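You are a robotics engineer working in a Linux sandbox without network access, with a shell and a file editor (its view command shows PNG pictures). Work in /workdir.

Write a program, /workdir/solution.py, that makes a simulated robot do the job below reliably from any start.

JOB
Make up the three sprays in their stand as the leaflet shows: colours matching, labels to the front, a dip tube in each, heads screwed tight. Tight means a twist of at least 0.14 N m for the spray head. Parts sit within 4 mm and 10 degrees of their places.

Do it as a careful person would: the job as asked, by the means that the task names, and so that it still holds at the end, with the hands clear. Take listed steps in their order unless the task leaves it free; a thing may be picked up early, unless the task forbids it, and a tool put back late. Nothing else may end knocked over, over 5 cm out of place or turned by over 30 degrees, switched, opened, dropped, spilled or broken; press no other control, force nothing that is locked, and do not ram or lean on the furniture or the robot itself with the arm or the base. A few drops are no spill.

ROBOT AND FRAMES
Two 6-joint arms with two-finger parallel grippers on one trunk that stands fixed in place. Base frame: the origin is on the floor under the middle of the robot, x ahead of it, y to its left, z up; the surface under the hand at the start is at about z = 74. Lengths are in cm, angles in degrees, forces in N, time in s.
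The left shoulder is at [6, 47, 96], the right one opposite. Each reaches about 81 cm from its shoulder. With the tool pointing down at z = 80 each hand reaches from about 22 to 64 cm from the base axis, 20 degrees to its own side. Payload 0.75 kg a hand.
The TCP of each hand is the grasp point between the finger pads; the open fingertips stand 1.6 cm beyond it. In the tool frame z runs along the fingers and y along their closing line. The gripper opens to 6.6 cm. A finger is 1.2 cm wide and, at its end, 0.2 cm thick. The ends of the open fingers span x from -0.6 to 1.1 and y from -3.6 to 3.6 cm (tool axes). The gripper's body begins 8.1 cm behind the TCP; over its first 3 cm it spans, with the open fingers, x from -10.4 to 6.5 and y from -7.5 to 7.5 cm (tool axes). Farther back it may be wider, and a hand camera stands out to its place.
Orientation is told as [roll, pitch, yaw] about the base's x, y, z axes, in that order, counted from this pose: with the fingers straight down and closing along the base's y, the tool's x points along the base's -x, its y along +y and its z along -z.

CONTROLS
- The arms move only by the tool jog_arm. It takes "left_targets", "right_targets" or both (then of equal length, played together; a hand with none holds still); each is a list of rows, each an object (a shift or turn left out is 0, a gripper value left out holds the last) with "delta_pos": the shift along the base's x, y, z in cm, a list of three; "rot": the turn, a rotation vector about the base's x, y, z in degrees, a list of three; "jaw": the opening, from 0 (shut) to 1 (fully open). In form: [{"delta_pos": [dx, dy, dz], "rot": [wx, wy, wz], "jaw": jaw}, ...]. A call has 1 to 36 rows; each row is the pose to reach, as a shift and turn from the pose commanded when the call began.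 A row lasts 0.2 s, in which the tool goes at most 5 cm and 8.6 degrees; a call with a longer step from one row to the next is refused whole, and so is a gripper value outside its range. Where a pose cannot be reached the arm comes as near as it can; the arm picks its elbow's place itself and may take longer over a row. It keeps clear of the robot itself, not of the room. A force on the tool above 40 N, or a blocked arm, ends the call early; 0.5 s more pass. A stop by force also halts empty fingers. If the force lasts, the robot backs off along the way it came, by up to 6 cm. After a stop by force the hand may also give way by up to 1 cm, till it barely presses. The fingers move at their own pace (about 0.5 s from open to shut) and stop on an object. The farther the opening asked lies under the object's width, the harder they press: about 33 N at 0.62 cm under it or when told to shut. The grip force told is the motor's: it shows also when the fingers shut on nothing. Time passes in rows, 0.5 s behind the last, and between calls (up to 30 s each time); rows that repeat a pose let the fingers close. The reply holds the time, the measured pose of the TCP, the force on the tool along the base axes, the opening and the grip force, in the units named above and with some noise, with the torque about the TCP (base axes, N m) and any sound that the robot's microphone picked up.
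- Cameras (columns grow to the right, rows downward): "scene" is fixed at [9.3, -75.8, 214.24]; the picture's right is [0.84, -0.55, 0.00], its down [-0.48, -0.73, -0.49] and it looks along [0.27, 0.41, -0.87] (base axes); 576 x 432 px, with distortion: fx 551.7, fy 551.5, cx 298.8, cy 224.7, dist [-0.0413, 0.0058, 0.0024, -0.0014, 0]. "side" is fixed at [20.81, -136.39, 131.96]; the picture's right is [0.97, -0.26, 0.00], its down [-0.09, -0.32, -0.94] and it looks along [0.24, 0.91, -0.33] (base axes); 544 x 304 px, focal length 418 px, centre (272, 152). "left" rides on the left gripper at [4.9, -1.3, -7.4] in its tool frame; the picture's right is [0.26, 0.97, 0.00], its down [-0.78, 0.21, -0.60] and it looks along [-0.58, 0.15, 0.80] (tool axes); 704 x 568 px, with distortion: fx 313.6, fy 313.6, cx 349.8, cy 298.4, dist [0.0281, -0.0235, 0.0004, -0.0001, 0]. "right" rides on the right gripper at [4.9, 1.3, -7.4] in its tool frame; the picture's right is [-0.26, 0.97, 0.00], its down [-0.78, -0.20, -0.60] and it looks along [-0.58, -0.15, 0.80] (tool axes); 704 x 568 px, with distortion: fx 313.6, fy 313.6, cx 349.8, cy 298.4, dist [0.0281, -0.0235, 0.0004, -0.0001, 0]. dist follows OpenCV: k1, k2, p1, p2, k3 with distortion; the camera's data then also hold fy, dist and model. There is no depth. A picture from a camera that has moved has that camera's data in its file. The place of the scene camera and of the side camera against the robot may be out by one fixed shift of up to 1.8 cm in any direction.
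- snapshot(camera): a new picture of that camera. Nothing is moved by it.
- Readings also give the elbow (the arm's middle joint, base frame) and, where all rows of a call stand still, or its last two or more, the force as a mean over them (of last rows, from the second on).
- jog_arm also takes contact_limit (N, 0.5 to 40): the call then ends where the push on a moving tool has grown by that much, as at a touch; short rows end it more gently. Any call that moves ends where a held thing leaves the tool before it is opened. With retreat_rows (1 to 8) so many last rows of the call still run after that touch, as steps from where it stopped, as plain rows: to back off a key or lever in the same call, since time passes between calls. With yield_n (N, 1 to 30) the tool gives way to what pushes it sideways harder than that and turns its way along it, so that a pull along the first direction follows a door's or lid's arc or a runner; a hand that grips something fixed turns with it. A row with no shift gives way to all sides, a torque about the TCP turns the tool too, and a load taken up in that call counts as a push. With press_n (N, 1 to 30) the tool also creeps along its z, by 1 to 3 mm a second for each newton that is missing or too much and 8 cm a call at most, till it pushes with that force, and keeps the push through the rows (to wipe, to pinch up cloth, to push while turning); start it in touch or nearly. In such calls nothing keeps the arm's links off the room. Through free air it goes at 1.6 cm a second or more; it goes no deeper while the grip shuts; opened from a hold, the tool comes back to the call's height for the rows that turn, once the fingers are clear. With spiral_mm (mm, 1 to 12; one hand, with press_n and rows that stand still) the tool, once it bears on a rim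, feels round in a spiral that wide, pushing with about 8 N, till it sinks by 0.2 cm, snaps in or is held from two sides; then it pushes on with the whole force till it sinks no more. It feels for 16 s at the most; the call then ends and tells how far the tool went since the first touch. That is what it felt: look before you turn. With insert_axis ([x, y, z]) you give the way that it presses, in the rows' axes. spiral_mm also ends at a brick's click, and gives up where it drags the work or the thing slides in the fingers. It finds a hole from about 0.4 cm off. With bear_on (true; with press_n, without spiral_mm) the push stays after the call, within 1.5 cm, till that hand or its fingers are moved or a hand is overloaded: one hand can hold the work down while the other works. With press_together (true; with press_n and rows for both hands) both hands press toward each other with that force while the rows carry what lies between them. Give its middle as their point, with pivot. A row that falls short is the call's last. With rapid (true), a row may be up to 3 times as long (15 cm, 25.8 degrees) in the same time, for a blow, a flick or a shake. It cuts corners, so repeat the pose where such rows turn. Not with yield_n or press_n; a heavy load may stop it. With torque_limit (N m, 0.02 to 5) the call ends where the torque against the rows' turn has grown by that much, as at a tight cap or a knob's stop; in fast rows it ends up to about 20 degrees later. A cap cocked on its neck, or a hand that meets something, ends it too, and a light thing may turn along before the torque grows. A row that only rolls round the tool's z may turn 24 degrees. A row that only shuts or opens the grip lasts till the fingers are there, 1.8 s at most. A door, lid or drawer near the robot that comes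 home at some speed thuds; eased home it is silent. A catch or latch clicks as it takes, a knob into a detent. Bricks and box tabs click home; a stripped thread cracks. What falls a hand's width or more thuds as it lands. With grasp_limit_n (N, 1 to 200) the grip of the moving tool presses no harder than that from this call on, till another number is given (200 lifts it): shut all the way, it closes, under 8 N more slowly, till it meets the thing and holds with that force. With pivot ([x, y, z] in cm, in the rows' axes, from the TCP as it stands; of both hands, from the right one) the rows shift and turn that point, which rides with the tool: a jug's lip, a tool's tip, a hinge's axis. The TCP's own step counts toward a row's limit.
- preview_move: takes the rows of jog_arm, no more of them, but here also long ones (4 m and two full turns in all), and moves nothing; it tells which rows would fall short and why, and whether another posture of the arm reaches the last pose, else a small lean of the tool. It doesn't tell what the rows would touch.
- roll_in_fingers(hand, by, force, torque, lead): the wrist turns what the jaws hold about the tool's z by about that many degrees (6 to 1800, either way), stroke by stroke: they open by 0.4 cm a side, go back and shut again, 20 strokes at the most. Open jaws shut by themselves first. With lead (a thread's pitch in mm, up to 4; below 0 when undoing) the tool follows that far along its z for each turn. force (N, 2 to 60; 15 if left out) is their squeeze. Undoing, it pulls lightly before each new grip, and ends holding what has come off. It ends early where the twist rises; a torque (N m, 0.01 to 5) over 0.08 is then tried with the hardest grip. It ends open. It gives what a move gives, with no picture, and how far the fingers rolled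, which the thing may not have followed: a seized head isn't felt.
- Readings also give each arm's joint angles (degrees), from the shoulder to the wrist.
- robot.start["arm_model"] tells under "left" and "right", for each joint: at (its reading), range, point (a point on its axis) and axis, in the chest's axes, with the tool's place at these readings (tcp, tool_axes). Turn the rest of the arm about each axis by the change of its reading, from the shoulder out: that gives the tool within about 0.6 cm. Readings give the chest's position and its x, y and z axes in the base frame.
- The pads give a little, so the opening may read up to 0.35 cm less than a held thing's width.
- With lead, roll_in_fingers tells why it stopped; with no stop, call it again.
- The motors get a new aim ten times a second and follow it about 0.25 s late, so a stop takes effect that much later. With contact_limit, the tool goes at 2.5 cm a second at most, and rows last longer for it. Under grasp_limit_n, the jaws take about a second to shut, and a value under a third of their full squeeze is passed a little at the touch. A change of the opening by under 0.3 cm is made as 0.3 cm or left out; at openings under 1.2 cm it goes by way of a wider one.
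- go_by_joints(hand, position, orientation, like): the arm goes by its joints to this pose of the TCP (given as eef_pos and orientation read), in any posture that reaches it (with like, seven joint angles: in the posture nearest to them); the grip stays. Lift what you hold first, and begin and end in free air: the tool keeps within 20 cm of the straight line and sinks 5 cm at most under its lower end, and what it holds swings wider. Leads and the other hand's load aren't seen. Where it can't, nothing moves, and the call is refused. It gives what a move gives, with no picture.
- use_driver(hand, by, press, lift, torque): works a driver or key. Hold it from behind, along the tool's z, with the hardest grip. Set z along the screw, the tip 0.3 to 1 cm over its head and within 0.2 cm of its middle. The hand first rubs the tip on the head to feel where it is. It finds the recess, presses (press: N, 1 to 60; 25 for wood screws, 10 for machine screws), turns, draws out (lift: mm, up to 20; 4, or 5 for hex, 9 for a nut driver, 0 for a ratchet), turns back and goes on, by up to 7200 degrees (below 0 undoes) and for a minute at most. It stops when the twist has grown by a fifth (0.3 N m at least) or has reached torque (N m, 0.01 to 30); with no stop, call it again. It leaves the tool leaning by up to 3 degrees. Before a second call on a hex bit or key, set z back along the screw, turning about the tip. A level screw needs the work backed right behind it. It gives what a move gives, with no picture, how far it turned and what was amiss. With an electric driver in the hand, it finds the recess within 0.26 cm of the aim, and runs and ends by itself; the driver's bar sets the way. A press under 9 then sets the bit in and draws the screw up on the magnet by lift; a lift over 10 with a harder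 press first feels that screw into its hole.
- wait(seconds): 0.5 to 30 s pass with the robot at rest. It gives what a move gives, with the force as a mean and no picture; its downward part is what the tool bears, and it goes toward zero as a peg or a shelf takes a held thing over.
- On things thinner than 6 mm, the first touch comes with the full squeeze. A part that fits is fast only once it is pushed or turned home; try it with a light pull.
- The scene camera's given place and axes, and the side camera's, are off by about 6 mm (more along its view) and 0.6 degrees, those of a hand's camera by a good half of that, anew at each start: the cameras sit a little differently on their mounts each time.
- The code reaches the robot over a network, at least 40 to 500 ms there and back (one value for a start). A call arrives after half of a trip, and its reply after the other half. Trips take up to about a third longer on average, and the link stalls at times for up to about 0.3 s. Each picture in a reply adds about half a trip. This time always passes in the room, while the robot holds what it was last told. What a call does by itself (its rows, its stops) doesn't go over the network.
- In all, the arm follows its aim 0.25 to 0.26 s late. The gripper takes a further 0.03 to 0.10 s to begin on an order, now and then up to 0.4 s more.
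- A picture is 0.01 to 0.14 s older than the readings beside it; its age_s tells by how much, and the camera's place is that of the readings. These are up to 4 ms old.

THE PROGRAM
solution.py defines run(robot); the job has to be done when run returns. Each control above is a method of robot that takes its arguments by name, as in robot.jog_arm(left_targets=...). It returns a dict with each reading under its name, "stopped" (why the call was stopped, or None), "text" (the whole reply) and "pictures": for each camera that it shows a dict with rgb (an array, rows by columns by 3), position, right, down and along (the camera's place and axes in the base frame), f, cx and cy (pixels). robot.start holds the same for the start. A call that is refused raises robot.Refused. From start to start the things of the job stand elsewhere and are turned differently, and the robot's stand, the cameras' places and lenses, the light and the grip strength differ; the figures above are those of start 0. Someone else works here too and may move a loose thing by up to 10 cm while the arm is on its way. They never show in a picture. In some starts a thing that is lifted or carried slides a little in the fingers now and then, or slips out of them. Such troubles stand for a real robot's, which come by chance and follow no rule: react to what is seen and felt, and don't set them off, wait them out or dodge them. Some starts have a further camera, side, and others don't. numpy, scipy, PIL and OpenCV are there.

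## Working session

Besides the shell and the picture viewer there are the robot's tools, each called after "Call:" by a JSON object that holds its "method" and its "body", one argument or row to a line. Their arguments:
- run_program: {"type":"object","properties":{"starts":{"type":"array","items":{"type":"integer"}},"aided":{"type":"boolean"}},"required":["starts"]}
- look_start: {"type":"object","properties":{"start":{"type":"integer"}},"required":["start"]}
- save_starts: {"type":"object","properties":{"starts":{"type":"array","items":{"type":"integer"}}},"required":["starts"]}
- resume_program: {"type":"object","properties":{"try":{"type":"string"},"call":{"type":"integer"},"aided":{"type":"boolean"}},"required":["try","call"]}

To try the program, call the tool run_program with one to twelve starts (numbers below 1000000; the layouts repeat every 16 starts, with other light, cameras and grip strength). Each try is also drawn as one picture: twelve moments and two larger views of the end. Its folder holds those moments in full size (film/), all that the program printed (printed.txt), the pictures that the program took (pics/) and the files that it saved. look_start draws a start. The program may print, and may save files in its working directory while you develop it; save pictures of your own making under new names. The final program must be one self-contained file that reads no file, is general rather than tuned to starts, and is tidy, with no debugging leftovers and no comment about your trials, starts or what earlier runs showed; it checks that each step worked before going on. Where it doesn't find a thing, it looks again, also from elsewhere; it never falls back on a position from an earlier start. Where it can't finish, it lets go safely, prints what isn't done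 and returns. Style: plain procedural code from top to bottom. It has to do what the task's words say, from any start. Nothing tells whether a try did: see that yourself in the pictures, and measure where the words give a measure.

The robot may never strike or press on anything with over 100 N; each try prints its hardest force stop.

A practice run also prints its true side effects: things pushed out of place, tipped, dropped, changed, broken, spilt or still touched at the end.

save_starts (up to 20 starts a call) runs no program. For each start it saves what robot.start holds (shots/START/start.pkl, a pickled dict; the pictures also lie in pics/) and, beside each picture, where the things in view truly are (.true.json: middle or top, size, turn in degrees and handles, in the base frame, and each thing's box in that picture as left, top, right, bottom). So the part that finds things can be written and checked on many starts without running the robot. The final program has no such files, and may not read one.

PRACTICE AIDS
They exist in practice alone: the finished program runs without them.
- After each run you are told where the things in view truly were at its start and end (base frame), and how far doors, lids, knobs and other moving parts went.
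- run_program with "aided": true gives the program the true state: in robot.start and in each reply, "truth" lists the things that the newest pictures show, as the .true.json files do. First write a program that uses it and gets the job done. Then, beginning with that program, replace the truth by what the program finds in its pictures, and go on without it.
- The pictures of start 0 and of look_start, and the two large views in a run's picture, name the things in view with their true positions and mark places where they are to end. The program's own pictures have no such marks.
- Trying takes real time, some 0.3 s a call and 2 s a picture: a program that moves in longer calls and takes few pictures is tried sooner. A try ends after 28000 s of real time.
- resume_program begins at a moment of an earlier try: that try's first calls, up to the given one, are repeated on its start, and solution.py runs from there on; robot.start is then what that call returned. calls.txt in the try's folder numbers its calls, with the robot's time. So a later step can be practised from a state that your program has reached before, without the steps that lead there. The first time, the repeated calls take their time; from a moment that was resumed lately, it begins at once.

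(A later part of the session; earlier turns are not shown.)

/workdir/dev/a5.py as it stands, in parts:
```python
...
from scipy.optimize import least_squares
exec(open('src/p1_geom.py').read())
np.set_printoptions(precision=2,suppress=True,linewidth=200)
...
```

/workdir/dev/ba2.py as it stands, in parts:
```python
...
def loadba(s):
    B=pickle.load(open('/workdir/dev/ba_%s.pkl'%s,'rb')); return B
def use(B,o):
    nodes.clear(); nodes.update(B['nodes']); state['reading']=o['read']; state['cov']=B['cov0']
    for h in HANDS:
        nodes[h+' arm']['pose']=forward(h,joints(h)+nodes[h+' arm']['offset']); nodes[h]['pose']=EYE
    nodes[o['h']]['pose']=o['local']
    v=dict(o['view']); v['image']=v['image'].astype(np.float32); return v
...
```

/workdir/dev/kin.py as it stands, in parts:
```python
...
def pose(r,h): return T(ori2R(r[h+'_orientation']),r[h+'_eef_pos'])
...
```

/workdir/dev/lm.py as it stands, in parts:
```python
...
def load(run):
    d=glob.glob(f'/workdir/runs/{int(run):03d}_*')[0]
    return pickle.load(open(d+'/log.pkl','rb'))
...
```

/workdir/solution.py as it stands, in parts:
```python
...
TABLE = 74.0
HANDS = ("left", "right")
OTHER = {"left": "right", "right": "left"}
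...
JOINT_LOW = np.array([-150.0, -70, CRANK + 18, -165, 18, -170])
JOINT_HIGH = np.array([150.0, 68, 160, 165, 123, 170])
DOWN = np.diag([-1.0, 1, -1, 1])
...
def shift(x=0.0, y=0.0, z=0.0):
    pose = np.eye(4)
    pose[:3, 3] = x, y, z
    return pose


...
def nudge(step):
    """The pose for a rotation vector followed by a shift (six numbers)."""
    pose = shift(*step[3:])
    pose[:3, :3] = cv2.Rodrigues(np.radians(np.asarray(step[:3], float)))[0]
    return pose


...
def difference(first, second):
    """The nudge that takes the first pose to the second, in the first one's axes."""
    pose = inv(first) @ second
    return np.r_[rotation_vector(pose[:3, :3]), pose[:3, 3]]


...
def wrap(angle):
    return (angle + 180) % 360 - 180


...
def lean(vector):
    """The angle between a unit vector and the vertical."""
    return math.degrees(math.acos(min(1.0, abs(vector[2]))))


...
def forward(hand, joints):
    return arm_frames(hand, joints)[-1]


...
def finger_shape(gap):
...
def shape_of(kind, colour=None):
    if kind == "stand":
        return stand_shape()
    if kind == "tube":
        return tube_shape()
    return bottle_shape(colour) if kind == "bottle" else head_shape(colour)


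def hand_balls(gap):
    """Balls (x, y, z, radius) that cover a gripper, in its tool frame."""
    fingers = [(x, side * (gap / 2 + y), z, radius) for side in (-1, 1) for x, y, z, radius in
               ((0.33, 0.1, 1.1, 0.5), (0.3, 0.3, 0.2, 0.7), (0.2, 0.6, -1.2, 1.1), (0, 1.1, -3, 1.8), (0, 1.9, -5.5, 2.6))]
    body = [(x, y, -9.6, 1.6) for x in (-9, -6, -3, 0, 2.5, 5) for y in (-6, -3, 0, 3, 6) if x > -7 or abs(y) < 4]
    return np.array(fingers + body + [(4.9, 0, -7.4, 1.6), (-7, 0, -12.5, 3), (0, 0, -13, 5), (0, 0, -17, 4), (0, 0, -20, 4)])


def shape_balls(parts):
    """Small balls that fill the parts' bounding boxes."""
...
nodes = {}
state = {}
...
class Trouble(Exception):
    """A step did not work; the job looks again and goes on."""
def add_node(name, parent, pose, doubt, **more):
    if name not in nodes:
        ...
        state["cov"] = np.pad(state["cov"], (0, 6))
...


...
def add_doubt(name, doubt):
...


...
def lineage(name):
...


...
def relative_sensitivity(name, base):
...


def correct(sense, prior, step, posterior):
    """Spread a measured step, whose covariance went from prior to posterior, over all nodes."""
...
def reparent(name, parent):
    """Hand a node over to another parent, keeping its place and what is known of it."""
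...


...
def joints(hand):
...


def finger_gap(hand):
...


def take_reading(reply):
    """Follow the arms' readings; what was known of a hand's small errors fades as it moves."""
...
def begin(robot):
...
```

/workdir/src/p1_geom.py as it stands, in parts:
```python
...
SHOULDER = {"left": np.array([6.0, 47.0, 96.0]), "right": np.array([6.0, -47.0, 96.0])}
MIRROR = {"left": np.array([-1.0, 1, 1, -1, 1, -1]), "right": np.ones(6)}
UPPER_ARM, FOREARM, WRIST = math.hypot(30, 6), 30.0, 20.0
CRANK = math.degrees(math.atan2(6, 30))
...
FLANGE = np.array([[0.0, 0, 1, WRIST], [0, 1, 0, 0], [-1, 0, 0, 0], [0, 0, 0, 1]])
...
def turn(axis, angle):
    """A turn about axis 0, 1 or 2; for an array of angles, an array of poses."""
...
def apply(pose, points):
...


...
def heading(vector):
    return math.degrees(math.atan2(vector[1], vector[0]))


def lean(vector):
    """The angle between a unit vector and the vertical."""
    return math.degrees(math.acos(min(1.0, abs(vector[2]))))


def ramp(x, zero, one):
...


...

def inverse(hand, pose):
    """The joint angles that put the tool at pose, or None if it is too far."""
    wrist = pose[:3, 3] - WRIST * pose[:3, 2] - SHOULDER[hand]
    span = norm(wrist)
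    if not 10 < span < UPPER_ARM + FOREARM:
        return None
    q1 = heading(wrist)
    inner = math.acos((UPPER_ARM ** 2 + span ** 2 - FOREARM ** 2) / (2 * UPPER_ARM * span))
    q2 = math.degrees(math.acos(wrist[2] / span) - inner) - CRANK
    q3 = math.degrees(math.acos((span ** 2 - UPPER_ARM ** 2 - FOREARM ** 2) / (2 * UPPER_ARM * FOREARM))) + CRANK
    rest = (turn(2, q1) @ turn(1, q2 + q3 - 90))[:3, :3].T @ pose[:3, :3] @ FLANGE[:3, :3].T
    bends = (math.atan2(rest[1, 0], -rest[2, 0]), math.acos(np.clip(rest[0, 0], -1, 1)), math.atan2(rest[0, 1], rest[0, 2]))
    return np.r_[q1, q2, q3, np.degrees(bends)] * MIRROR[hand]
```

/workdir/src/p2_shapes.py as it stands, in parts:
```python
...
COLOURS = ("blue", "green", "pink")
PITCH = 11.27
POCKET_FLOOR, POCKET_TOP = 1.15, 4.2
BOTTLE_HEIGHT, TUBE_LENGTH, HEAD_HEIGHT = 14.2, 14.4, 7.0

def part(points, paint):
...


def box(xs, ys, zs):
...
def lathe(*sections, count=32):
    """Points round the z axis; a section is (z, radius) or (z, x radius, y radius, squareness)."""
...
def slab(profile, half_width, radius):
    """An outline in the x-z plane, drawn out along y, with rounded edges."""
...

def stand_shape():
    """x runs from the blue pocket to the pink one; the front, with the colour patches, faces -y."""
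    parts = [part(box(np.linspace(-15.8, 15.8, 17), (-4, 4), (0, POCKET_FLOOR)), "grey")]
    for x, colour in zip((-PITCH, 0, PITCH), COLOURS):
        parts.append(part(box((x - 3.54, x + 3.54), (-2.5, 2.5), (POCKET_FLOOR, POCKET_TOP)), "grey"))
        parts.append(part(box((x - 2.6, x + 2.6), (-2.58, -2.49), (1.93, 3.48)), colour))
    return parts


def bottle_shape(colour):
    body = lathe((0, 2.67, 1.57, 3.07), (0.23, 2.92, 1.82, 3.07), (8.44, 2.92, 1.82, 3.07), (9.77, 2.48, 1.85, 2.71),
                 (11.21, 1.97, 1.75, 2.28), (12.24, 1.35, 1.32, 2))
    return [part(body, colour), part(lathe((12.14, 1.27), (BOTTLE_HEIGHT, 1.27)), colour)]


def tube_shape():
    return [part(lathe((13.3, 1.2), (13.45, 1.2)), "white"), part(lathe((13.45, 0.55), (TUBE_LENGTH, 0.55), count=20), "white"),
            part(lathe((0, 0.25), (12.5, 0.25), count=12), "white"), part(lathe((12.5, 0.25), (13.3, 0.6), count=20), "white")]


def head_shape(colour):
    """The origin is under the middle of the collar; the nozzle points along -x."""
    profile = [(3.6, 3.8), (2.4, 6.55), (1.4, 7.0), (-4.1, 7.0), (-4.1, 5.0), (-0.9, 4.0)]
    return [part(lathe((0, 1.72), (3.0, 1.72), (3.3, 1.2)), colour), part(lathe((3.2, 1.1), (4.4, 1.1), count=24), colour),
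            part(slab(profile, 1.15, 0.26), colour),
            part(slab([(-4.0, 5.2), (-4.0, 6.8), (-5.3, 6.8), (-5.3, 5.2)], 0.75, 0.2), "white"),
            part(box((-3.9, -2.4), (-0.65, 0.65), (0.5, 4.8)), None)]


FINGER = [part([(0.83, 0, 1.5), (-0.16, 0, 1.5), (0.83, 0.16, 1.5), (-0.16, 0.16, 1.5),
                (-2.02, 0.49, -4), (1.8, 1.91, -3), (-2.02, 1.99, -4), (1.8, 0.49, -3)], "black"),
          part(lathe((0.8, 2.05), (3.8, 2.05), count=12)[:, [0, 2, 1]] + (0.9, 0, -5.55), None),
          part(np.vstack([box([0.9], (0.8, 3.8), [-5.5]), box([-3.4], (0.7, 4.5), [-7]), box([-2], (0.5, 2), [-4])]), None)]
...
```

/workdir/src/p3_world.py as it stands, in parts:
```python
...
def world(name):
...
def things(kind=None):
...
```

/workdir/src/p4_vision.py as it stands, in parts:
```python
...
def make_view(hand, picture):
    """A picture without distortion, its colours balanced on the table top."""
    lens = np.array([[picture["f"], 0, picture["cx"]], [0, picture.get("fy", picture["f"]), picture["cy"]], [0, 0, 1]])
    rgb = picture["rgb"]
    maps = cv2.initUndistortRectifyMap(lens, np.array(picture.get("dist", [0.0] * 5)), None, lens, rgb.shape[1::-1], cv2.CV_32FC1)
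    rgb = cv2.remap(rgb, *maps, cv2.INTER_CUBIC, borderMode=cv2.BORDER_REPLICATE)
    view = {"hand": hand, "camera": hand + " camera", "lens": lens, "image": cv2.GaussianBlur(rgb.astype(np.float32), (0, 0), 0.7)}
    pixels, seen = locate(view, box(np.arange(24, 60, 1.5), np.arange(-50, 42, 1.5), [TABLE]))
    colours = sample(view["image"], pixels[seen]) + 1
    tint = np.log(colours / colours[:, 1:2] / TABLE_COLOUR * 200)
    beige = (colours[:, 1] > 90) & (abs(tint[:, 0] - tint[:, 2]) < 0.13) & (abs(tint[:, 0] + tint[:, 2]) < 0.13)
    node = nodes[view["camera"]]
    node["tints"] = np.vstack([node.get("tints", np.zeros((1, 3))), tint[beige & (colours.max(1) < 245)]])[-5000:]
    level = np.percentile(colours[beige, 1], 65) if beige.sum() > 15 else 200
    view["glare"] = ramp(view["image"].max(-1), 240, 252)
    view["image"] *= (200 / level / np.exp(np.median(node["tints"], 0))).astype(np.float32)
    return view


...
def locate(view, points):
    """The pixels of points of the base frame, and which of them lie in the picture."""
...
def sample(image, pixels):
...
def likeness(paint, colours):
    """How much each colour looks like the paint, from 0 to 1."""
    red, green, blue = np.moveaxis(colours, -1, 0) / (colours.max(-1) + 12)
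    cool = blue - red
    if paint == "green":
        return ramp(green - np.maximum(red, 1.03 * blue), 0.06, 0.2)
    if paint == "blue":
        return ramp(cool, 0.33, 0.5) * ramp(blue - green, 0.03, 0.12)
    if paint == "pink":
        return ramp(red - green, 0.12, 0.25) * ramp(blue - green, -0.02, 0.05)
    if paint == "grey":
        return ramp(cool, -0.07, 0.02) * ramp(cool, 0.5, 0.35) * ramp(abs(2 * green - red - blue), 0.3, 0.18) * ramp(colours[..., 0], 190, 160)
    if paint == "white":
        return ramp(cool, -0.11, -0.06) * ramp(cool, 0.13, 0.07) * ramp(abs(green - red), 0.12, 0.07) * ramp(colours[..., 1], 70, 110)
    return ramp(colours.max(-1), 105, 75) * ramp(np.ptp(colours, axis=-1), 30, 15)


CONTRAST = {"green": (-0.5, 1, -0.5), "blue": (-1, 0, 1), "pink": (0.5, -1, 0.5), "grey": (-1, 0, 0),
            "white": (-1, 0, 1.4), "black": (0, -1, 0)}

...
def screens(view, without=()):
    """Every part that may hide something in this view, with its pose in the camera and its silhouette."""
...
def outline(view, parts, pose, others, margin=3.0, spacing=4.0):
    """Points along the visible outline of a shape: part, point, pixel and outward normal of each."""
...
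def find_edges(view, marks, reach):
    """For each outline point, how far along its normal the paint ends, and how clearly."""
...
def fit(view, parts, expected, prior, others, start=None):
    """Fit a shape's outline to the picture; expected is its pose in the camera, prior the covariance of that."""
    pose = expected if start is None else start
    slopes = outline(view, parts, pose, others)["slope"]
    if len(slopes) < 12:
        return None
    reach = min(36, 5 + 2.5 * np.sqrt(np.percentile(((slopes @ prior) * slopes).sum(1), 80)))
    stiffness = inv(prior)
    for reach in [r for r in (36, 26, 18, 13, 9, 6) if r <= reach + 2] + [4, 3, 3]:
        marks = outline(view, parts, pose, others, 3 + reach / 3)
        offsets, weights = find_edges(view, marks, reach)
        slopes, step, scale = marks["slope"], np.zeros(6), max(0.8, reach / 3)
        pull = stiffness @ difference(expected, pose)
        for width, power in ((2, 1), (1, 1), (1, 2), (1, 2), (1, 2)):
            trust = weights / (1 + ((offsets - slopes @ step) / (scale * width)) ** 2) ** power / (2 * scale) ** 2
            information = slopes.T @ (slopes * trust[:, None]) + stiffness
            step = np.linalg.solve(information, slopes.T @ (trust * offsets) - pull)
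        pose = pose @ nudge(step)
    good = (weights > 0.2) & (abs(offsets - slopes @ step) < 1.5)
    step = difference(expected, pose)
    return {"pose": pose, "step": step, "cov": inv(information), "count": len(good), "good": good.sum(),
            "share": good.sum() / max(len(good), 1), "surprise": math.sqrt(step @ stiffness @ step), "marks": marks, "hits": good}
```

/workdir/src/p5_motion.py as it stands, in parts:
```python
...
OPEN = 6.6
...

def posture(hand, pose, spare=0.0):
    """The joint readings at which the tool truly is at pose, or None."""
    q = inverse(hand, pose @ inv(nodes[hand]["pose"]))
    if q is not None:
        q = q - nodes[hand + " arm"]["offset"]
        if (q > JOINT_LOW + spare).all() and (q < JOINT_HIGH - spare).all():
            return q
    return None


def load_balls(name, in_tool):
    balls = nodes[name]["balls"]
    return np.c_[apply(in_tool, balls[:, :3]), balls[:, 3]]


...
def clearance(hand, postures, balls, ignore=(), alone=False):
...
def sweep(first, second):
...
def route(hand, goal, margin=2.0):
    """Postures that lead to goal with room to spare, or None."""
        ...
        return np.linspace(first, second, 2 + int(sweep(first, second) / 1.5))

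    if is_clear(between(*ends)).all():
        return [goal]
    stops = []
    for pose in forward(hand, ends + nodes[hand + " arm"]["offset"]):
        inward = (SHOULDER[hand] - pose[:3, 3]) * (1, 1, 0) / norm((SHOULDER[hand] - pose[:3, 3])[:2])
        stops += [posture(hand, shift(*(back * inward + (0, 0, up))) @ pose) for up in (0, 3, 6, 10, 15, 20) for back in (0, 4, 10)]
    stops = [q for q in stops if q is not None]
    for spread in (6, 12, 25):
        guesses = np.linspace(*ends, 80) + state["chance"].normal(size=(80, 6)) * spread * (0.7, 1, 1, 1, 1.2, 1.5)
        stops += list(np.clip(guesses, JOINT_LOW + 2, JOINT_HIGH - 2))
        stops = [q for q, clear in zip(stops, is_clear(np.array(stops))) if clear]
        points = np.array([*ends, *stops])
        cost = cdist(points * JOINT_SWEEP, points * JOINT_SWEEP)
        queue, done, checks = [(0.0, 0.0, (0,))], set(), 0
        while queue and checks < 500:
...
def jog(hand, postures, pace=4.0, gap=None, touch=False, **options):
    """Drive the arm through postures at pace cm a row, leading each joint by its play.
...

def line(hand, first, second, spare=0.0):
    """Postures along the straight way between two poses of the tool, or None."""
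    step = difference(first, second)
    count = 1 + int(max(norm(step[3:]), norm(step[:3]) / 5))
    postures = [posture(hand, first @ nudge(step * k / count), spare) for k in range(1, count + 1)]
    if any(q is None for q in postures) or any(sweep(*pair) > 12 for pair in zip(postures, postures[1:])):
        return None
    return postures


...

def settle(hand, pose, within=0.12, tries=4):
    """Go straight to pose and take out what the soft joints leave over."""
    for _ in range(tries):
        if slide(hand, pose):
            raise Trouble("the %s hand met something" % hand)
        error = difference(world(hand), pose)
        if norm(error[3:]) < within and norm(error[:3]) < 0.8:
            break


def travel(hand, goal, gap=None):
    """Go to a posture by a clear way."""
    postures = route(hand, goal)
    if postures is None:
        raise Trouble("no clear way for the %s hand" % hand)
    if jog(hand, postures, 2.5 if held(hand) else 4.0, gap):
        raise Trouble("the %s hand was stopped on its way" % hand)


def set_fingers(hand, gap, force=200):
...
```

```bash
cd /workdir && python3 - <<'EOF'
import re
p='src/p1_geom.py'; s=open(p).read()
i=s.index('def inverse(')
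s=s[:i]+'''def inverse(hand, pose):
    """The joint angles that put the tool at a pose or an array of poses; NaN where it is too far."""
    wrist = pose[..., :3, 3] - WRIST * pose[..., :3, 2] - SHOULDER[hand]
    span = norm(wrist, axis=-1)
    span = np.where((span > 10) & (span < UPPER_ARM + FOREARM), span, np.nan)
    inner = np.arccos((UPPER_ARM ** 2 + span ** 2 - FOREARM ** 2) / (2 * UPPER_ARM * span))
    q1 = heading(wrist)
    q2 = np.degrees(np.arccos(wrist[..., 2] / span) - inner) - CRANK
    q3 = np.degrees(np.arccos((span ** 2 - UPPER_ARM ** 2 - FOREARM ** 2) / (2 * UPPER_ARM * FOREARM))) + CRANK
    rest = turn(1, 90 - q2 - q3) @ turn(2, -q1) @ pose @ inv(FLANGE)
    bends = (np.arctan2(rest[..., 1, 0], -rest[..., 2, 0]), np.arccos(np.clip(rest[..., 0, 0], -1, 1)),
             np.arctan2(rest[..., 0, 1], rest[..., 0, 2]))
    return np.stack([q1, q2, q3, *np.degrees(bends)], -1) * MIRROR[hand]


'''
s=s.replace("    return math.degrees(math.atan2(vector[1], vector[0]))","    return np.degrees(np.arctan2(vector[..., 1], vector[..., 0]))")
s=s.replace('''    """The angle between a unit vector and the vertical."""
    return math.degrees(math.acos(min(1.0, abs(vector[2]))))''','''    """The angle between a unit vector and straight up."""
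    return np.degrees(np.arccos(np.clip(vector[..., 2], -1, 1)))''')
open(p,'w').write(s)

p='src/p2_shapes.py'; s=open(p).read()
s=s.replace("PITCH = 11.27","PITCH = 11.2").replace("POCKET_FLOOR, POCKET_TOP = 1.15, 4.2","POCKET_FLOOR, POCKET_TOP = 1.0, 4.2")
i=s.index('def stand_shape'); j=s.index('FINGER = [')
s=s[:i]+'''def stand_shape():
    """x runs from the blue pocket to the pink one; the front, with the colour patches, faces -y."""
    parts = [part(box(np.linspace(-15.8, 15.8, 17), (-4, 4), (0.2, POCKET_FLOOR)), "grey")]
    for x, colour in zip((-PITCH, 0, PITCH), COLOURS):
        walls = np.vstack([box((-3.7, 3.7), (-2.55, 2.55), [POCKET_FLOOR]), box((-3.44, 3.44), (-2.34, 2.34), [4.15])])
        parts.append(part(walls + (x, 0, 0), "grey"))
        parts.append(part(box((x - 2.59, x + 2.59), (-2.58, -2.49), (1.87, 3.44)), colour))
    return parts


def bottle_shape(colour):
    """The origin is under the middle of the foot; the front label faces -y."""
    body = lathe((0, 2.68, 1.63, 3), (0.17, 2.94, 1.89, 3), (8.26, 2.94, 1.89, 3), (9.28, 2.67, 1.9, 2.8),
                 (11.12, 2.01, 1.79, 2.3), (12.25, 1.37))
    return [part(body, colour), part(lathe((12.15, 1.29), (BOTTLE_HEIGHT, 1.29)), colour)]


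def tube_shape():
    return [part(lathe((TUBE_FLANGE, 1.19), (13.41, 1.19)), "white"), part(lathe((13.41, 0.59), (14.4, 0.59), count=20), "white"),
            part(lathe((5.4, 0.26), (TUBE_FLANGE, 0.26), count=12), "white"), part(lathe((0, 0.26), (5.4, 0.26), count=12), "white")]


def head_shape(colour):
    """The origin is under the middle of the collar; the nozzle points along -x."""
    profile = [(3.7, 3.47), (2.56, 6.13), (1.75, 6.63), (-3.95, 7.0), (-3.93, 4.93), (-1.19, 3.97)]
    return [part(lathe((0, 1.72), (2.8, 1.72), (3.3, 1.26)), colour), part(lathe((3.2, 1.16), (4.4, 1.16), count=24), colour),
            part(slab(profile, 1.15, 0.36), colour),
            part(slab([(-3.9, 5.22), (-3.9, 6.72), (-5.17, 6.72), (-5.17, 5.22)], 0.74, 0.2), "white"),
            part(box((-3.9, -2.4), (-0.65, 0.65), (0.5, 4.8)), None)]


'''+s[j:]
s=s.replace("BOTTLE_HEIGHT, TUBE_LENGTH, HEAD_HEIGHT = 14.2, 14.4, 7.0","BOTTLE_HEIGHT, TUBE_FLANGE = 14.17, 13.3")
open(p,'w').write(s)

p='src/p4_vision.py'; s=open(p).read()
s=s.replace('''    view["glare"] = ramp(view["image"].max(-1), 240, 252)\n''','')
s=s.replace("ramp(cool, -0.11, -0.06) * ramp(cool, 0.13, 0.07) * ramp(abs(green - red), 0.12, 0.07)","ramp(cool, -0.13, -0.08) * ramp(cool, 0.13, 0.07) * ramp(abs(green - red), 0.12, 0.07)")
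s=s.replace('"white": (-1, 0, 1.4)','"white": (-2, 0, 2.5)')
open(p,'w').write(s)
EOF
cat > dev/t1.py <<'EOF'
from ba2 import *
import off
tp=tube_shape()[:3]
D=[]
for s in (1,2,7,12,15):
    B=loadba(s)
    for o in B['V']:
        v=use(B,o)
        for n in things('tube'):
            M=inv(world(v['camera']))@world(n); c=apply(M,[(0,0,10)])
            if c[0,2]<3 or norm(c)>40: continue
            m=outline(v,tp,M,screens(v,[n]))
            if len(m['part'])<10: continue
            D.append((v,m))
for con in [(-1,0,1.4),(-2,0,2.4),(-2,0,2.5),(-2,0,2.65),(-1,-1,2.4),(-1,-1,2.5),(-1.5,-1.5,3.6)]:
    off.CONTRAST['white']=con
    for reach in (3,9):
        R=np.vstack([np.c_[m['part'],np.array(find_edges(v,m,reach)).T] for v,m in D])
        out=[]
        for p in (0,2):
            r=R[R[:,0]==p]; g=(r[:,2]>.2)&(abs(r[:,1])<1.5); out+=[g.mean(),((r[:,2]>.2)&~g).mean(),r[g,1].mean(),r[g,1].std(),r[g,2].mean()]
        print(con,reach,np.array(out))
EOF
cd dev && python3 t1.py
```

```text
(-1, 0, 1.4) 3 [ 0.96  0.01 -0.1   0.36  0.98  0.73  0.07  0.01  0.53  0.65]
(-1, 0, 1.4) 9 [ 0.96  0.02 -0.1   0.36  0.99  0.72  0.09  0.01  0.53  0.65]
(-2, 0, 2.4) 3 [ 0.95  0.02 -0.04  0.35  0.99  0.82  0.06 -0.06  0.49  0.91]
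(-2, 0, 2.4) 9 [ 0.95  0.03 -0.04  0.34  0.99  0.82  0.09 -0.06  0.49  0.91]
(-2, 0, 2.5) 3 [ 0.96  0.01 -0.06  0.35  0.99  0.81  0.07 -0.05  0.52  0.91]
(-2, 0, 2.5) 9 [ 0.95  0.02 -0.06  0.34  0.99  0.81  0.1  -0.04  0.52  0.91]
(-2, 0, 2.65) 3 [ 0.96  0.01 -0.08  0.35  0.99  0.79  0.09 -0.01  0.53  0.9 ]
(-2, 0, 2.65) 9 [ 0.96  0.02 -0.08  0.35  0.99  0.79  0.11 -0.01  0.53  0.91]
(-1, -1, 2.4) 3 [ 0.96  0.01 -0.05  0.35  0.99  0.82  0.06 -0.04  0.51  0.85]
(-1, -1, 2.4) 9 [ 0.95  0.02 -0.05  0.35  0.99  0.82  0.08 -0.04  0.51  0.85]
(-1, -1, 2.5) 3 [ 0.96  0.01 -0.08  0.35  0.99  0.8   0.07 -0.01  0.52  0.85]
(-1, -1, 2.5) 9 [ 0.95  0.02 -0.07  0.35  0.99  0.8   0.1  -0.02  0.52  0.86]
(-1.5, -1.5, 3.6) 3 [ 0.96  0.01 -0.05  0.35  0.99  0.83  0.06 -0.04  0.51  0.95]
(-1.5, -1.5, 3.6) 9 [ 0.95  0.02 -0.05  0.35  0.99  0.82  0.09 -0.04  0.51  0.95]
```

```bash
cd /workdir && sed -i 's/"white": (-2, 0, 2.5)/"white": (-2, 0, 2.45)/' src/p4_vision.py && python3 - <<'EOF'
p='src/p5_motion.py'; s=open(p).read()
i=s.index('def posture('); j=s.index('def load_balls')
s=s[:i]+'''def posture(hand, pose):
    """The joint readings at which the tool truly is at a pose, or at each of an array of poses."""
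    return inverse(hand, pose @ inv(nodes[hand]["pose"])) - nodes[hand + " arm"]["offset"]


def leeway(postures):
    """How far a posture stays from the joints' limits; below zero where it can't be reached."""
    return np.nan_to_num(np.minimum(postures - JOINT_LOW, JOINT_HIGH - postures).min(-1), nan=-99)


'''+s[j:]
s=s.replace("stops = [q for q in stops if q is not None]","stops = [q for q in stops if leeway(q) > 0]")
i=s.index('def line('); j=s.index('def settle')
s=s[:i]+'''def straight(first, second):
    """Poses along the straight way between two poses of the tool."""
    step = difference(first, second)
    count = 1 + int(max(norm(step[3:]), norm(step[:3]) / 5))
    return np.array([first @ nudge(step * k / count) for k in range(1, count + 1)])


def follow(hand, poses, pace=2.0, **options):
    postures = posture(hand, poses)
    if leeway(postures).min() < -6 or any(sweep(*pair) > 12 for pair in zip([joints(hand), *postures], postures)):
        raise Trouble("the way is out of the %s arm's reach" % hand)
    return jog(hand, postures, pace, **options)


def slide(hand, pose, pace=2.0, **options):
    return follow(hand, straight(world(hand), pose), pace, **options)


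'''+s[j:]
s=s.replace('''def travel(hand, goal, gap=None):
    """Go to a posture by a clear way."""
    postures = route(hand, goal)
''','''def travel(hand, pose, gap=None):
    """Go to a pose by a clear way."""
    goal = posture(hand, pose)
    postures = route(hand, goal) if leeway(goal) > -6 else None
''')
open(p,'w').write(s)
EOF
cat > src/p6_look.py <<'EOF'
# ---------------------------------------------------------------- looking

FIT_FLOOR = np.diag([0.2, 0.2, 0.2, 0.03, 0.03, 0.05]) ** 2


def track(view, name, parts):
    """Fit a known shape in a view and correct the model by it. Returns the fit, or None if it is out of sight."""
    sense = relative_sensitivity(name, view["camera"])
    prior = sense @ state["cov"] @ sense.T + FIT_FLOOR
    result = fit(view, parts, inv(world(view["camera"])) @ world(name), prior, screens(view, [name]))
    if result:
        result["sound"] = result["share"] > 0.55 and result["surprise"] < 6
        if result["sound"]:
            correct(sense, prior, result["step"], result["cov"])
    return result


def look(hand):
    """Take a picture with a hand's camera and correct the model by all that it shows."""
    take_reading(state["robot"].wait(seconds=0.5))
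    view = make_view(hand, state["robot"].snapshot(camera=hand)["pictures"][hand])
    if finger_gap(hand) > 6 and nodes[hand].get("sightings", 0) < 3:
        result = track(view, hand, finger_shape(finger_gap(hand)))
        nodes[hand]["sightings"] = nodes[hand].get("sightings", 0) + bool(result and result["sound"])
    view["fits"] = {}
    for kind in ("stand", "bottle", "head", "tube"):
        for name in things(kind):
            view["fits"][name] = track(view, name, nodes[name]["parts"])
    return view


EOF
cat > src/p7_handle.py <<'EOF'
# ---------------------------------------------------------------- picking and placing

# Height of the grip on the thing, how far beyond the TCP it lies, the thing's width there, the squeeze.
GRIP = {"stand": (2.9, 0.6, 4.9, 25), "bottle": (13.25, 0.7, 2.58, 20), "tube": (13.95, 1.25, 1.18, 15), "head": (5.0, 0.6, 2.3, 25)}
RISE = {"stand": 2.0, "bottle": 4.5, "tube": 7.0, "head": 4.5}
TILTS = (0, 8, -8, 15, -15, 22, -22, 30, -30, 45, -45, 60, -60, 75, -75, 90, -90)
PARKED = {hand: shift(28, SHOULDER[hand][1], 106) @ DOWN for hand in HANDS}
APPROACH = shift(z=-4.0)


def grips(kind):
    """The tool poses, in a thing's own axes, at which it can be held, and their tilts (above 0 the camera is on top)."""
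    height, depth = GRIP[kind][:2]
    sides, tilts = box(range(0, 360, 15 if kind in ("bottle", "tube") else 180), TILTS, [0])[:, :2].T
    return shift(z=height) @ turn(2, sides) @ turn(1, tilts) @ DOWN @ shift(-0.25, 0, -depth), tilts


def family(name):
    return [other for other in things() if name in lineage(other)]


def effort(hand, tools, rise, ignore):
    """What it costs to reach each tool pose, to draw back from it and to lift from it; inf where that can't be done."""
    postures = posture(hand, np.array([tools, tools @ APPROACH, shift(z=rise) @ tools]))
    spare = leeway(postures).min(0)
    costs = np.where(spare > 1, 3 * ramp(spare, 14, 0) ** 2, np.inf)
    good = np.isfinite(costs)
    if good.any():
        free = clearance(hand, postures[:2, good].reshape(-1, 6), hand_balls(OPEN), ignore, alone=True).reshape(2, -1).min(0)
        costs[good] += np.where(free > -0.2, 3 * ramp(free, 1.5, -0.2) ** 2, np.inf)
    return costs


def park(hand):
    if norm(difference(world(hand), PARKED[hand])[3:]) > 3:
        travel(hand, PARKED[hand])


def aim(hand, target, within=0.15):
    """Look and move until the tool is at target(), which the pictures keep correcting."""
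    for _ in range(5):
        view = look(hand)
        error = difference(world(hand), target())
        if norm(error[3:]) < within and norm(error[:3]) < 1:
            break
        settle(hand, target(), within * 0.7)
    return view


def pick(hand, name, grip, rise):
    kind = nodes[name]["kind"]
    width, force = GRIP[kind][2:]
    park(OTHER[hand])
    travel(hand, world(name) @ grip @ APPROACH, OPEN)
    aim(hand, lambda: world(name) @ grip @ APPROACH, 0.4)
    settle(hand, world(name) @ grip)
    aim(hand, lambda: world(name) @ grip, 0.2)
    set_fingers(hand, 0, force)
    if not width - 0.6 < finger_gap(hand) < width + 0.3:
        raise Trouble("the fingers did not close on the " + name)
    reparent(name, hand)
    add_doubt(name, (1, 1, 1, 0.15, 0.15, 0.05))
    slide(hand, shift(z=rise) @ world(hand), 1.5)
    look(hand)


def release(hand, name, parent):
    set_fingers(hand, OPEN)
    reparent(name, parent)
    add_doubt(name, (1, 1, 1, 0.2, 0.2, 0.1))
    slide(hand, world(hand) @ APPROACH)
    look(hand)


EOF
cat > dev/aid.py <<'EOF'
# ---- development aids
import pickle, time
np.set_printoptions(precision=2, suppress=True, linewidth=200)
LOG=[]
def ground(c): return TABLE+0*c[...,2]
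def P(p,o=(0,0,0)): return shift(*p)@turn(2,o[2])@turn(1,o[1])@turn(0,o[0])@DOWN
def add_thing(name,kind,colour,pose,doubt=(1,1,1,.1,.1,.1)):
    parts=shape_of(kind,colour)
    add_node(name,None,pose,doubt,kind=kind,colour=colour,parts=parts,balls=shape_balls(parts),found=True)
def save(): pickle.dump(LOG,open('log.pkl','wb'))
def tpose(t):
    M=shift(t['centre'][0],t['centre'][1],t['foot_top_z'][0])@turn(2,t['yaw'])
    return M@shift(0.83) if t['name']=='spray head' else M
KIND={'spray stand':'stand','refill bottle':'bottle','dip tube':'tube','spray head':'head'}
def show(h,tag=''):
    r=state['reading']; print(tag,h[0],'t',r['time_s'],'p',world(h)[:3,3],'F',r[h+'_ft_force'],'T',r[h+'_wrist_torque'],'gap',r[h+'_finger_gap'],r[h+'_finger_force'],'stop',r['stopped'])
def snap_model(): return dict(nodes={n:{k:v for k,v in d.items() if k not in('parts','balls','tints')} for n,d in nodes.items()},cov=state['cov'].copy(),slack=dict(state['slack']))
class Spy:
    """logs the pictures with the model as it stood before each"""
    def __init__(s,robot): s.r=robot; s.start=robot.start; s.Refused=robot.Refused; s.n=0
    def __getattr__(s,k):
        def f(**a):
            r=getattr(s.r,k)(**a); s.n+=1
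            if r.get('truth') is not None: state['truth']=r['truth']
            if k=='snapshot': LOG.append(dict(tag=state.get('tag',''),cam=a['camera'],pic=r['pictures'][a['camera']],read={k:v for k,v in state['reading'].items() if k not in('pictures','arm_model')},truth=r.get('truth'),model=snap_model(),call=s.n))
            return r
        return f
def run(robot):
    begin(Spy(robot))
    try: go(state['robot'])
    except Trouble as e:
        import traceback; traceback.print_exc(limit=-4); print('TROUBLE',e)
    finally: LOG.append(dict(tag='end',cam=None,model=snap_model())); save()
def terr(n):
    T=[t for t in state['truth'] if KIND.get(t['name'])==nodes[n]['kind']]
    if not T: return 'no truth'
    mid={'stand':(0,0,2.1),'bottle':(0,0,7.1),'tube':(0,0,7.2),'head':(-.83,0,3.5)}[nodes[n]['kind']]; c=apply(world(n),mid)
    t=min(T,key=lambda t:norm(c-t['centre'])); return 'true %s y%s t%s z%s | est-true %s y%.1f t%.1f'%(t['centre'],t['yaw'],t['tilt'],t['foot_top_z'],c-t['centre'],wrap(heading(world(n)[:3,0])-t['yaw']),lean(world(n)[:3,2]))
EOF
cat > dev/e3.py <<'EOF'
_look=look
def look(h):
    v=_look(h); LOG[-1]['fits']={n:(f['count'],round(f['share'],2),round(f['surprise'],1)) for n,f in v['fits'].items() if f}; return v
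def setup(robot):
    for h in HANDS: travel(h,PARKED[h])
    robot.snapshot(camera='scene'); T=robot.start['truth']+state['truth']
    for t in T:
        if t['name'] in KIND and not any(norm(world(n)[:2,3]-tpose(t)[:2,3])<2 for n in things()):
            k=KIND[t['name']]; add_thing(k+str(len(things(k))),k,'green',tpose(t),{'stand':(.01,.01,.3,.04,.04,.01),'bottle':(.01,.01,.3,.04,.04,.01),'tube':(1,1,.01,.15,.15,.01),'head':(.5,.5,.4,.2,.06,.01)}[k])
    votes={}
    for h,ps in(('left',[([36,14,106],60),([32,30,106],0)]),('right',[([36,-14,106],-60),([34,-34,104],0)])):
        for p,y in ps:
            travel(h,P(p,(0,0,y))); v=look(h)
            for n in things('bottle')+things('head'):
                px,s=locate(v,apply(world(n),[(0,0,11.5 if 'bottle' in n else 6.5)]))
                if s[0]: votes[n]=votes.get(n,0)+np.array([likeness(c,sample(v['image'],px))[0] for c in COLOURS])
            for n,vt in votes.items(): nodes[n]['colour']=COLOURS[vt.argmax()]; nodes[n]['parts']=shape_of(nodes[n]['kind'],nodes[n]['colour'])
        park(h)
    print({n:nodes[n]['colour'] for n in votes})
def rise_at(name,parent): return 14.5 if nodes[name]['kind']=='tube' and parent else RISE[nodes[name]['kind']]
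def leg_costs(name,pose,parent,precise):
    G,tl=grips(nodes[name]['kind']); ign=family(name)+lineage(parent)[:1]
    return np.array([effort(h,pose@G,rise_at(name,parent),ign)+(tl/25)**2+(np.where((tl<-15)|(tl>22),np.inf,(tl/15)**2) if precise else 0) for h in HANDS])
def direct(name,parent,pose,precise=True):
    C=leg_costs(name,world(name),nodes[name]['parent'],False)+leg_costs(name,world(parent)@pose,parent,precise)
    i,j=np.unravel_index(C.argmin(),C.shape); return C[i,j],HANDS[i],j
def put(hand,name,parent,pose,rise,entry):
    tgt=lambda up:(lambda: shift(z=up)@world(parent)@pose@inv(nodes[name]['pose']))
    travel(hand,tgt(rise)())
    aim(hand,tgt(rise),.3)
    if entry:
        settle(hand,tgt(entry)()); aim(hand,tgt(entry),.1); print('  hover',terr(name)); show(hand,'  hover')
    slide(hand,tgt(.3)(),1); show(hand,'  down'); print('     left',difference(world(hand),tgt(0)()))
    slide(hand,tgt(-.2)(),1,touch=True); show(hand,'  seat'); print('     left',difference(world(hand),tgt(0)()))
    release(hand,name,parent); print('  put',name,terr(name),difference(pose,nodes[name]['pose']),'call',state['robot'].n)
def move(name,parent,pose,precise,entry=0):
    c,h,j=direct(name,parent,pose,precise); G,tl=grips(nodes[name]['kind']); print('move',name,h,'cost %.1f'%c,'tilt',tl[j]); state['tag']='pick '+name
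    if not np.isfinite(c): raise Trouble('no plan')
    pick(h,name,G[j],rise_at(name,nodes[name]['parent'])); show(h,'  held'); print('  in hand',difference(inv(G[j]),nodes[name]['pose']),terr(name),LOG[-1]['fits'].get(name)); state['tag']='put '+name
    put(h,name,parent,pose,rise_at(name,parent),entry)
def go(robot):
    setup(robot); st='stand0'
    move(st,None,shift(39,-8,TABLE)@turn(2,-50),False)
    for k,c in enumerate(COLOURS):
        n=[n for n in things('bottle') if nodes[n]['colour']==c][0]; goal=shift((k-1)*PITCH,0,POCKET_FLOOR)
        if direct(n,st,goal)[0]>6:
            best=None
            for y in range(0,360,30):
                S=shift(28,-11,TABLE)@turn(2,y); mid=leg_costs(n,S,None,False)
                cost=(leg_costs(n,world(n),None,False)+mid).min()+(mid+leg_costs(n,world(st)@goal,st,True)).min()
                if best is None or cost<best[0]: best=(cost,S)
            move(n,None,best[1],False)
        move(n,st,goal,True,3.2+.7)
    for c in ('pink',):
        b=[n for n in things('bottle') if nodes[n]['colour']=='blue'][0]; t=things('tube')[0]
        goal=shift(z=BOTTLE_HEIGHT-TUBE_FLANGE)
        move(t,b,min((goal@turn(2,y) for y in range(0,360,30)),key=lambda g:direct(t,b,g)[0]),True,13.3+.7)
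EOF
cat > dev/mk.sh <<'EOF'
#!/bin/bash
cd /workdir; cat src/p*.py dev/aid.py "$@" > solution.py; python3 -m pyflakes solution.py 2>/dev/null; python3 -c "import ast;ast.parse(open('solution.py').read())"
EOF
chmod +x dev/mk.sh; dev/mk.sh dev/e3.py; python3 - <<'EOF'
import sys; sys.path.insert(0,'/workdir/dev')
from off import *
q=np.array([[30,10,80,20,70,-30.],[10,-10,100,-50,40,100]])
for h in HANDS: print(inverse(h,forward(h,q)), inverse(h,forward(h,q[0])), inverse(h,shift(100,0,90)@DOWN))
EOF
```

```text
[[ 30.  10.  80.  20.  70. -30.]
 [ 10. -10. 100. -50.  40. 100.]] [ 30.  10.  80.  20.  70. -30.] [26.57   nan   nan   nan   nan   nan]
[[ 30.  10.  80.  20.  70. -30.]
 [ 10. -10. 100. -50.  40. 100.]] [ 30.  10.  80.  20.  70. -30.] [26.57   nan   nan   nan   nan   nan]
```

Call:
{"method": "run_program", "body": {
  "starts": [12],
  "aided": true
}}

```text
start 12: the program ran to its end; ended at 39 s after 28 calls; force stops 1, the hardest at 40 N; side effects: spray stand is still touched; picture: runs/009_start12/film.png
truly, at the start (base frame, cm): spray stand middle [47.4, -6.4, 76.1], turned -94.0 degrees; refill bottle middle [47.0, 16.2, 81.9], turned -116.0 degrees; dip tube middle [53.5, 32.1, 82.0], turned 86.0 degrees; refill bottle middle [40.7, 33.4, 81.9], turned 2.0 degrees; dip tube middle [53.0, 24.6, 82.0], turned 86.0 degrees; refill bottle middle [43.9, 25.4, 81.9], turned 1.0 degrees; dip tube middle [52.8, 17.4, 82.0], turned 86.0 degrees; spray head middle [36.5, -46.1, 79.7], turned -8.0 degrees; spray head middle [38.5, -31.1, 79.7], turned -8.0 degrees; spray head middle [39.5, -38.9, 79.7], turned -8.0 degrees; spray head board middle [39.3, -38.8, 75.7], turned -98.0 degrees
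truly, at the end (base frame, cm): spray stand middle [46.6, -6.9, 76.1], turned -93.0 degrees; refill bottle middle [47.0, 16.2, 81.9], turned -116.0 degrees; dip tube middle [53.5, 32.1, 82.0], turned 86.0 degrees; refill bottle middle [40.7, 33.4, 81.9], turned 2.0 degrees; dip tube middle [53.0, 24.6, 82.0], turned 86.0 degrees; refill bottle middle [43.9, 25.4, 81.9], turned 1.0 degrees; dip tube middle [52.8, 17.4, 82.0], turned 86.0 degrees; spray head middle [36.5, -46.1, 79.7], turned -8.0 degrees; spray head middle [38.5, -31.1, 79.7], turned -8.0 degrees; spray head middle [39.5, -38.9, 79.7], turned -8.0 degrees; bottle and tube board middle [47.7, 25.1, 77.0], turned -94.0 degrees; spray head board middle [39.3, -38.8, 75.7], turned -98.0 degrees; spray leaflet middle [75.6, -36.9, 87.3], turned -96.0 degrees
{'bottle0': 'blue', 'bottle1': 'green', 'bottle2': 'pink', 'head0': 'blue', 'head1': 'green', 'head2': 'pink'}
move stand0 right cost 0.2 tilt 8.0
  held r t 37.4 p [47.03 -6.81 77.55] F [2.9, 4.1, -18.5] T [0.32, -0.61, -0.01] gap 4.93 22.7 stop None
  in hand [-0.99  0.95 -0.24  0.2   0.03 -0.03] true [47.1, -6.7, 76.1] y-94.0 t0 z[74.0, 78.2] | est-true [-0.01 -0.04  0.05] y0.4 t1.5 (272, np.float64(0.83), 1.8)
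Traceback (most recent call last):
  File "solution.py", line 934, in go
    move(st,None,shift(39,-8,TABLE)@turn(2,-50),False)
    ~~~~^^^^^^^^^^^^^^^^^^^^^^^^^^^^^^^^^^^^^^^^^^^^^^
  File "solution.py", line 931, in move
    put(h,name,parent,pose,rise_at(name,parent),entry)
    ~~~^^^^^^^^^^^^^^^^^^^^^^^^^^^^^^^^^^^^^^^^^^^^^^^
  File "solution.py", line 920, in put
    travel(hand,tgt(rise)())
    ~~~~~~^^^^^^^^^^^^^^^^^^
  File "solution.py", line 741, in travel
    raise Trouble("the %s hand was stopped on its way" % hand)
<run_path>.Trouble: the right hand was stopped on its way
TROUBLE the right hand was stopped on its way
```

```bash
cd /workdir && tail -8 runs/009_start12/calls.txt | cut -c1-700; python3 - <<'EOF'
import pickle,numpy as np
L=pickle.load(open('/workdir/runs/009_start12/log.pkl','rb'))
for l in L: print(l['tag'],l['cam'],l.get('fits'))
print(L[-2]['read']['text'])
EOF
```

```text
21 32.1 s jog_arm
22 33.3 s wait
23 33.4 s snapshot
24 35.1 s jog_arm
25 36.2 s jog_arm
26 37.4 s wait
27 37.5 s snapshot
28 38.9 s jog_arm
 scene None
 left {'stand0': (118, np.float64(0.8), 0.9), 'bottle0': (47, np.float64(0.0), 0.0), 'bottle1': (55, np.float64(0.91), 1.0), 'bottle2': (57, np.float64(0.0), 0.0), 'tube0': (50, np.float64(0.74), 0.5), 'tube1': (51, np.float64(0.73), 0.6)}
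 left {'stand0': (86, np.float64(0.99), 0.9), 'bottle1': (57, np.float64(0.88), 0.7), 'bottle2': (61, np.float64(0.8), 0.5), 'tube0': (47, np.float64(0.57), 0.3), 'tube1': (37, np.float64(0.43), 0.2)}
 right {'stand0': (202, np.float64(0.99), 1.2), 'head0': (36, np.float64(0.19), 0.2), 'head1': (45, np.float64(1.0), 0.8), 'head2': (36, np.float64(0.17), 0.1)}
 right {'stand0': (194, np.float64(0.98), 1.0), 'head0': (61, np.float64(0.87), 0.8), 'head1': (64, np.float64(0.94), 1.0), 'head2': (53, np.float64(0.91), 0.5)}
pick stand0 right {'stand0': (309, np.float64(0.78), 1.2), 'head1': (30, np.float64(1.0), 0.6)}
pick stand0 right {'stand0': (288, np.float64(0.87), 0.8)}
pick stand0 right {'stand0': (272, np.float64(0.83), 1.8)}
end None None
time_s: 37.4
left_eef_pos: [27.65, 46.93, 105.98]
left_orientation: [0.5, 0.8, -2.1]
left_ft_force: [9.1, -0.1, 3.4]
left_mean force: [8.11, -0.97, 3.12]
left_wrist_torque: [-0.04, -0.22, 0.0]
left_finger_gap: 6.6
left_finger_force: 0.1
left_joint angles: [0.6, -26.5, 0.0, 115.6, -0.5, 91.7, -1.6]
left_elbow: [-2.1, 47.11, 125.52]
right_eef_pos: [47.11, -6.48, 77.91]
right_orientation: [-0.6, 9.2, -92.1]
right_ft_force: [2.9, 4.1, -18.5]
right_mean force: [3.72, 4.57, -18.66]
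right_wrist_torque: [0.32, -0.61, -0.01]
right_finger_gap: 4.93
right_finger_force: 22.7
right_joint angles: [42.2, 53.9, 0.0, 58.1, 7.9, 62.1, 130.9]
right_elbow: [26.61, -28.38, 108.9]
chest position: [0.02, 0.0, 95.98]
chest axes: [[1.0, 0.0, -0.0003], [0.0, 1.0, -0.0001], [0.0003, 0.0001, 1.0]]
```

View /workdir/runs/009_start12/film.png

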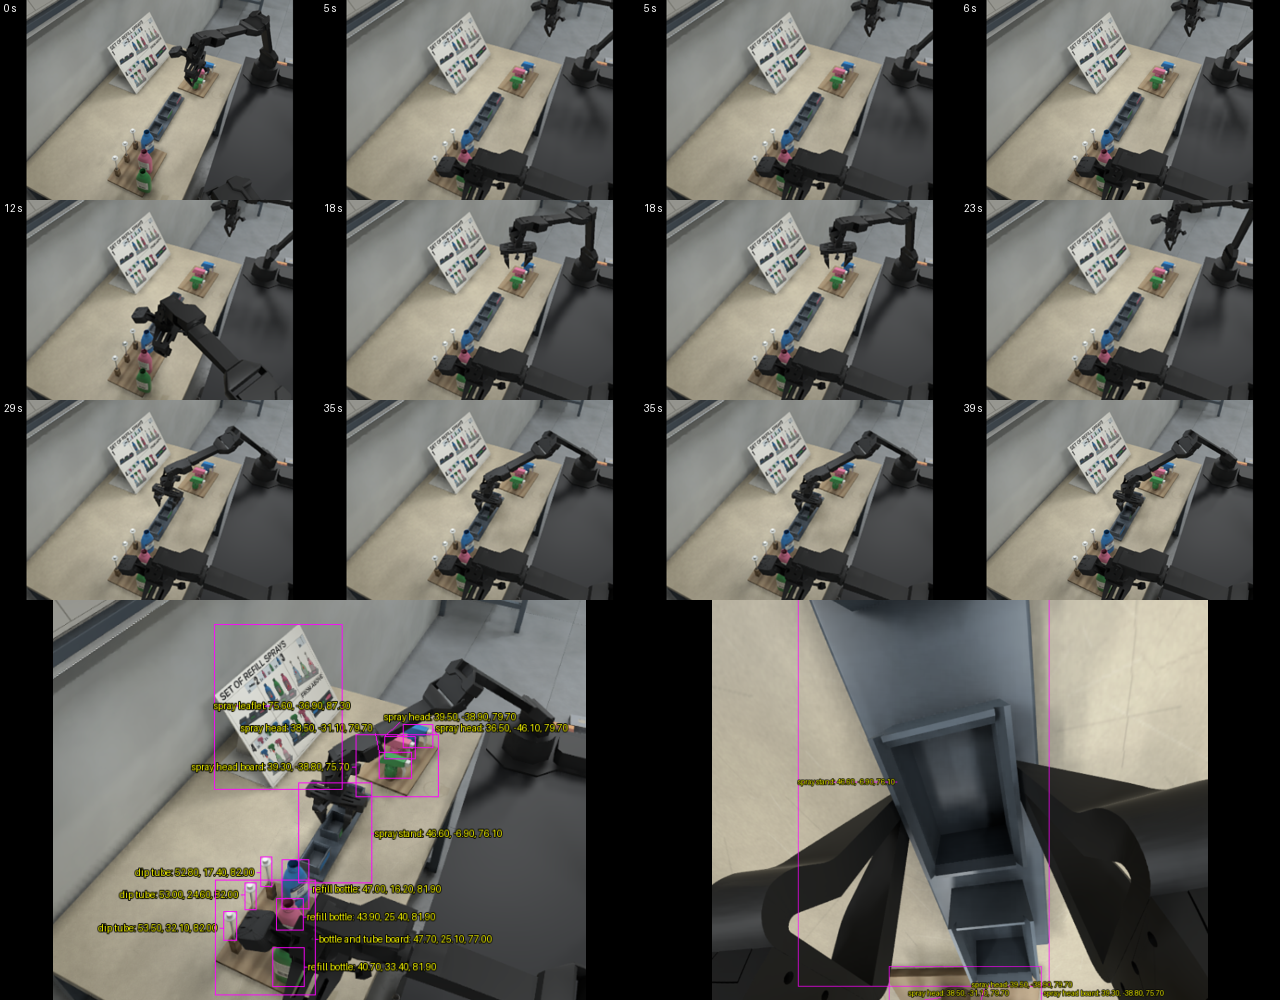

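```bash
cd /workdir && cat > dev/res.py <<'EOF'
"""prints code that restores the model as it stood at a snapshot call of a try"""
import sys,pickle,base64,zlib,glob
d=glob.glob('/workdir/runs/'+sys.argv[1]+'*')[0]; L=pickle.load(open(d+'/log.pkl','rb')); call=int(sys.argv[2])
l=[l for l in L if l.get('call')==call][0]
blob=base64.b64encode(zlib.compress(pickle.dumps(dict(model=l['model'],read=l['read'],truth=l['truth'])))).decode()
print('''
def begin(robot):
    import base64,zlib
    B=pickle.loads(zlib.decompress(base64.b64decode(%r))); M=B['model']
    nodes.update(M['nodes']); state.update(M.get('more',{})); state.update(robot=robot,reading=B['read'],cov=M['cov'],slack=M['slack'],chance=np.random.default_rng(0),truth=B['truth']); robot.n=%d
    for n,d in nodes.items():
        if 'kind' in d: d['parts']=shape_of(d['kind'],d['colour']); d['balls']=shape_balls(d['parts'])
'''%(blob,call))
EOF
cat > dev/e4.py <<'EOF'
def go(robot):
    h='right'; set_fingers(h,0,200); G=world(h)
    def rep(tag):
        take_reading(robot.wait(seconds=.5)); r=state['reading']; print(tag,(world(h)-G)[:3,3],'F',r[h+'_mean force'],'T',r[h+'_wrist_torque'],r[h+'_finger_gap'],r[h+'_finger_force'])
    rep('closed')
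    def step(d,rot=(0,0,0),n=3):
        r=robot.jog_arm(right_targets=[{'delta_pos':[x*k/n for x in d],'rot':[x*k/n for x in rot]} for k in range(1,n+1)]); take_reading(r); rep('%s %s %s'%(d,rot,r['stopped'])); return r['stopped']
    for k in range(8):
        if step((-.7,-.7,0)): break
    robot.snapshot(camera='scene'); print(terr('stand0'))
    for k in range(5):
        if step((0,0,0),(0,0,5)): break
    robot.snapshot(camera='scene'); print(terr('stand0'))
    for k in range(5):
        if step((0,0,1)): break
    robot.snapshot(camera='scene'); print(terr('stand0'))
    slide(h,shift(z=G[2,3]-world(h)[2,3])@world(h)); set_fingers(h,OPEN); slide(h,shift(z=8)@world(h))
EOF
python3 dev/res.py 009 23 > dev/_r.py && dev/mk.sh dev/e3.py dev/_r.py dev/e4.py
```

```text
(no output)
```

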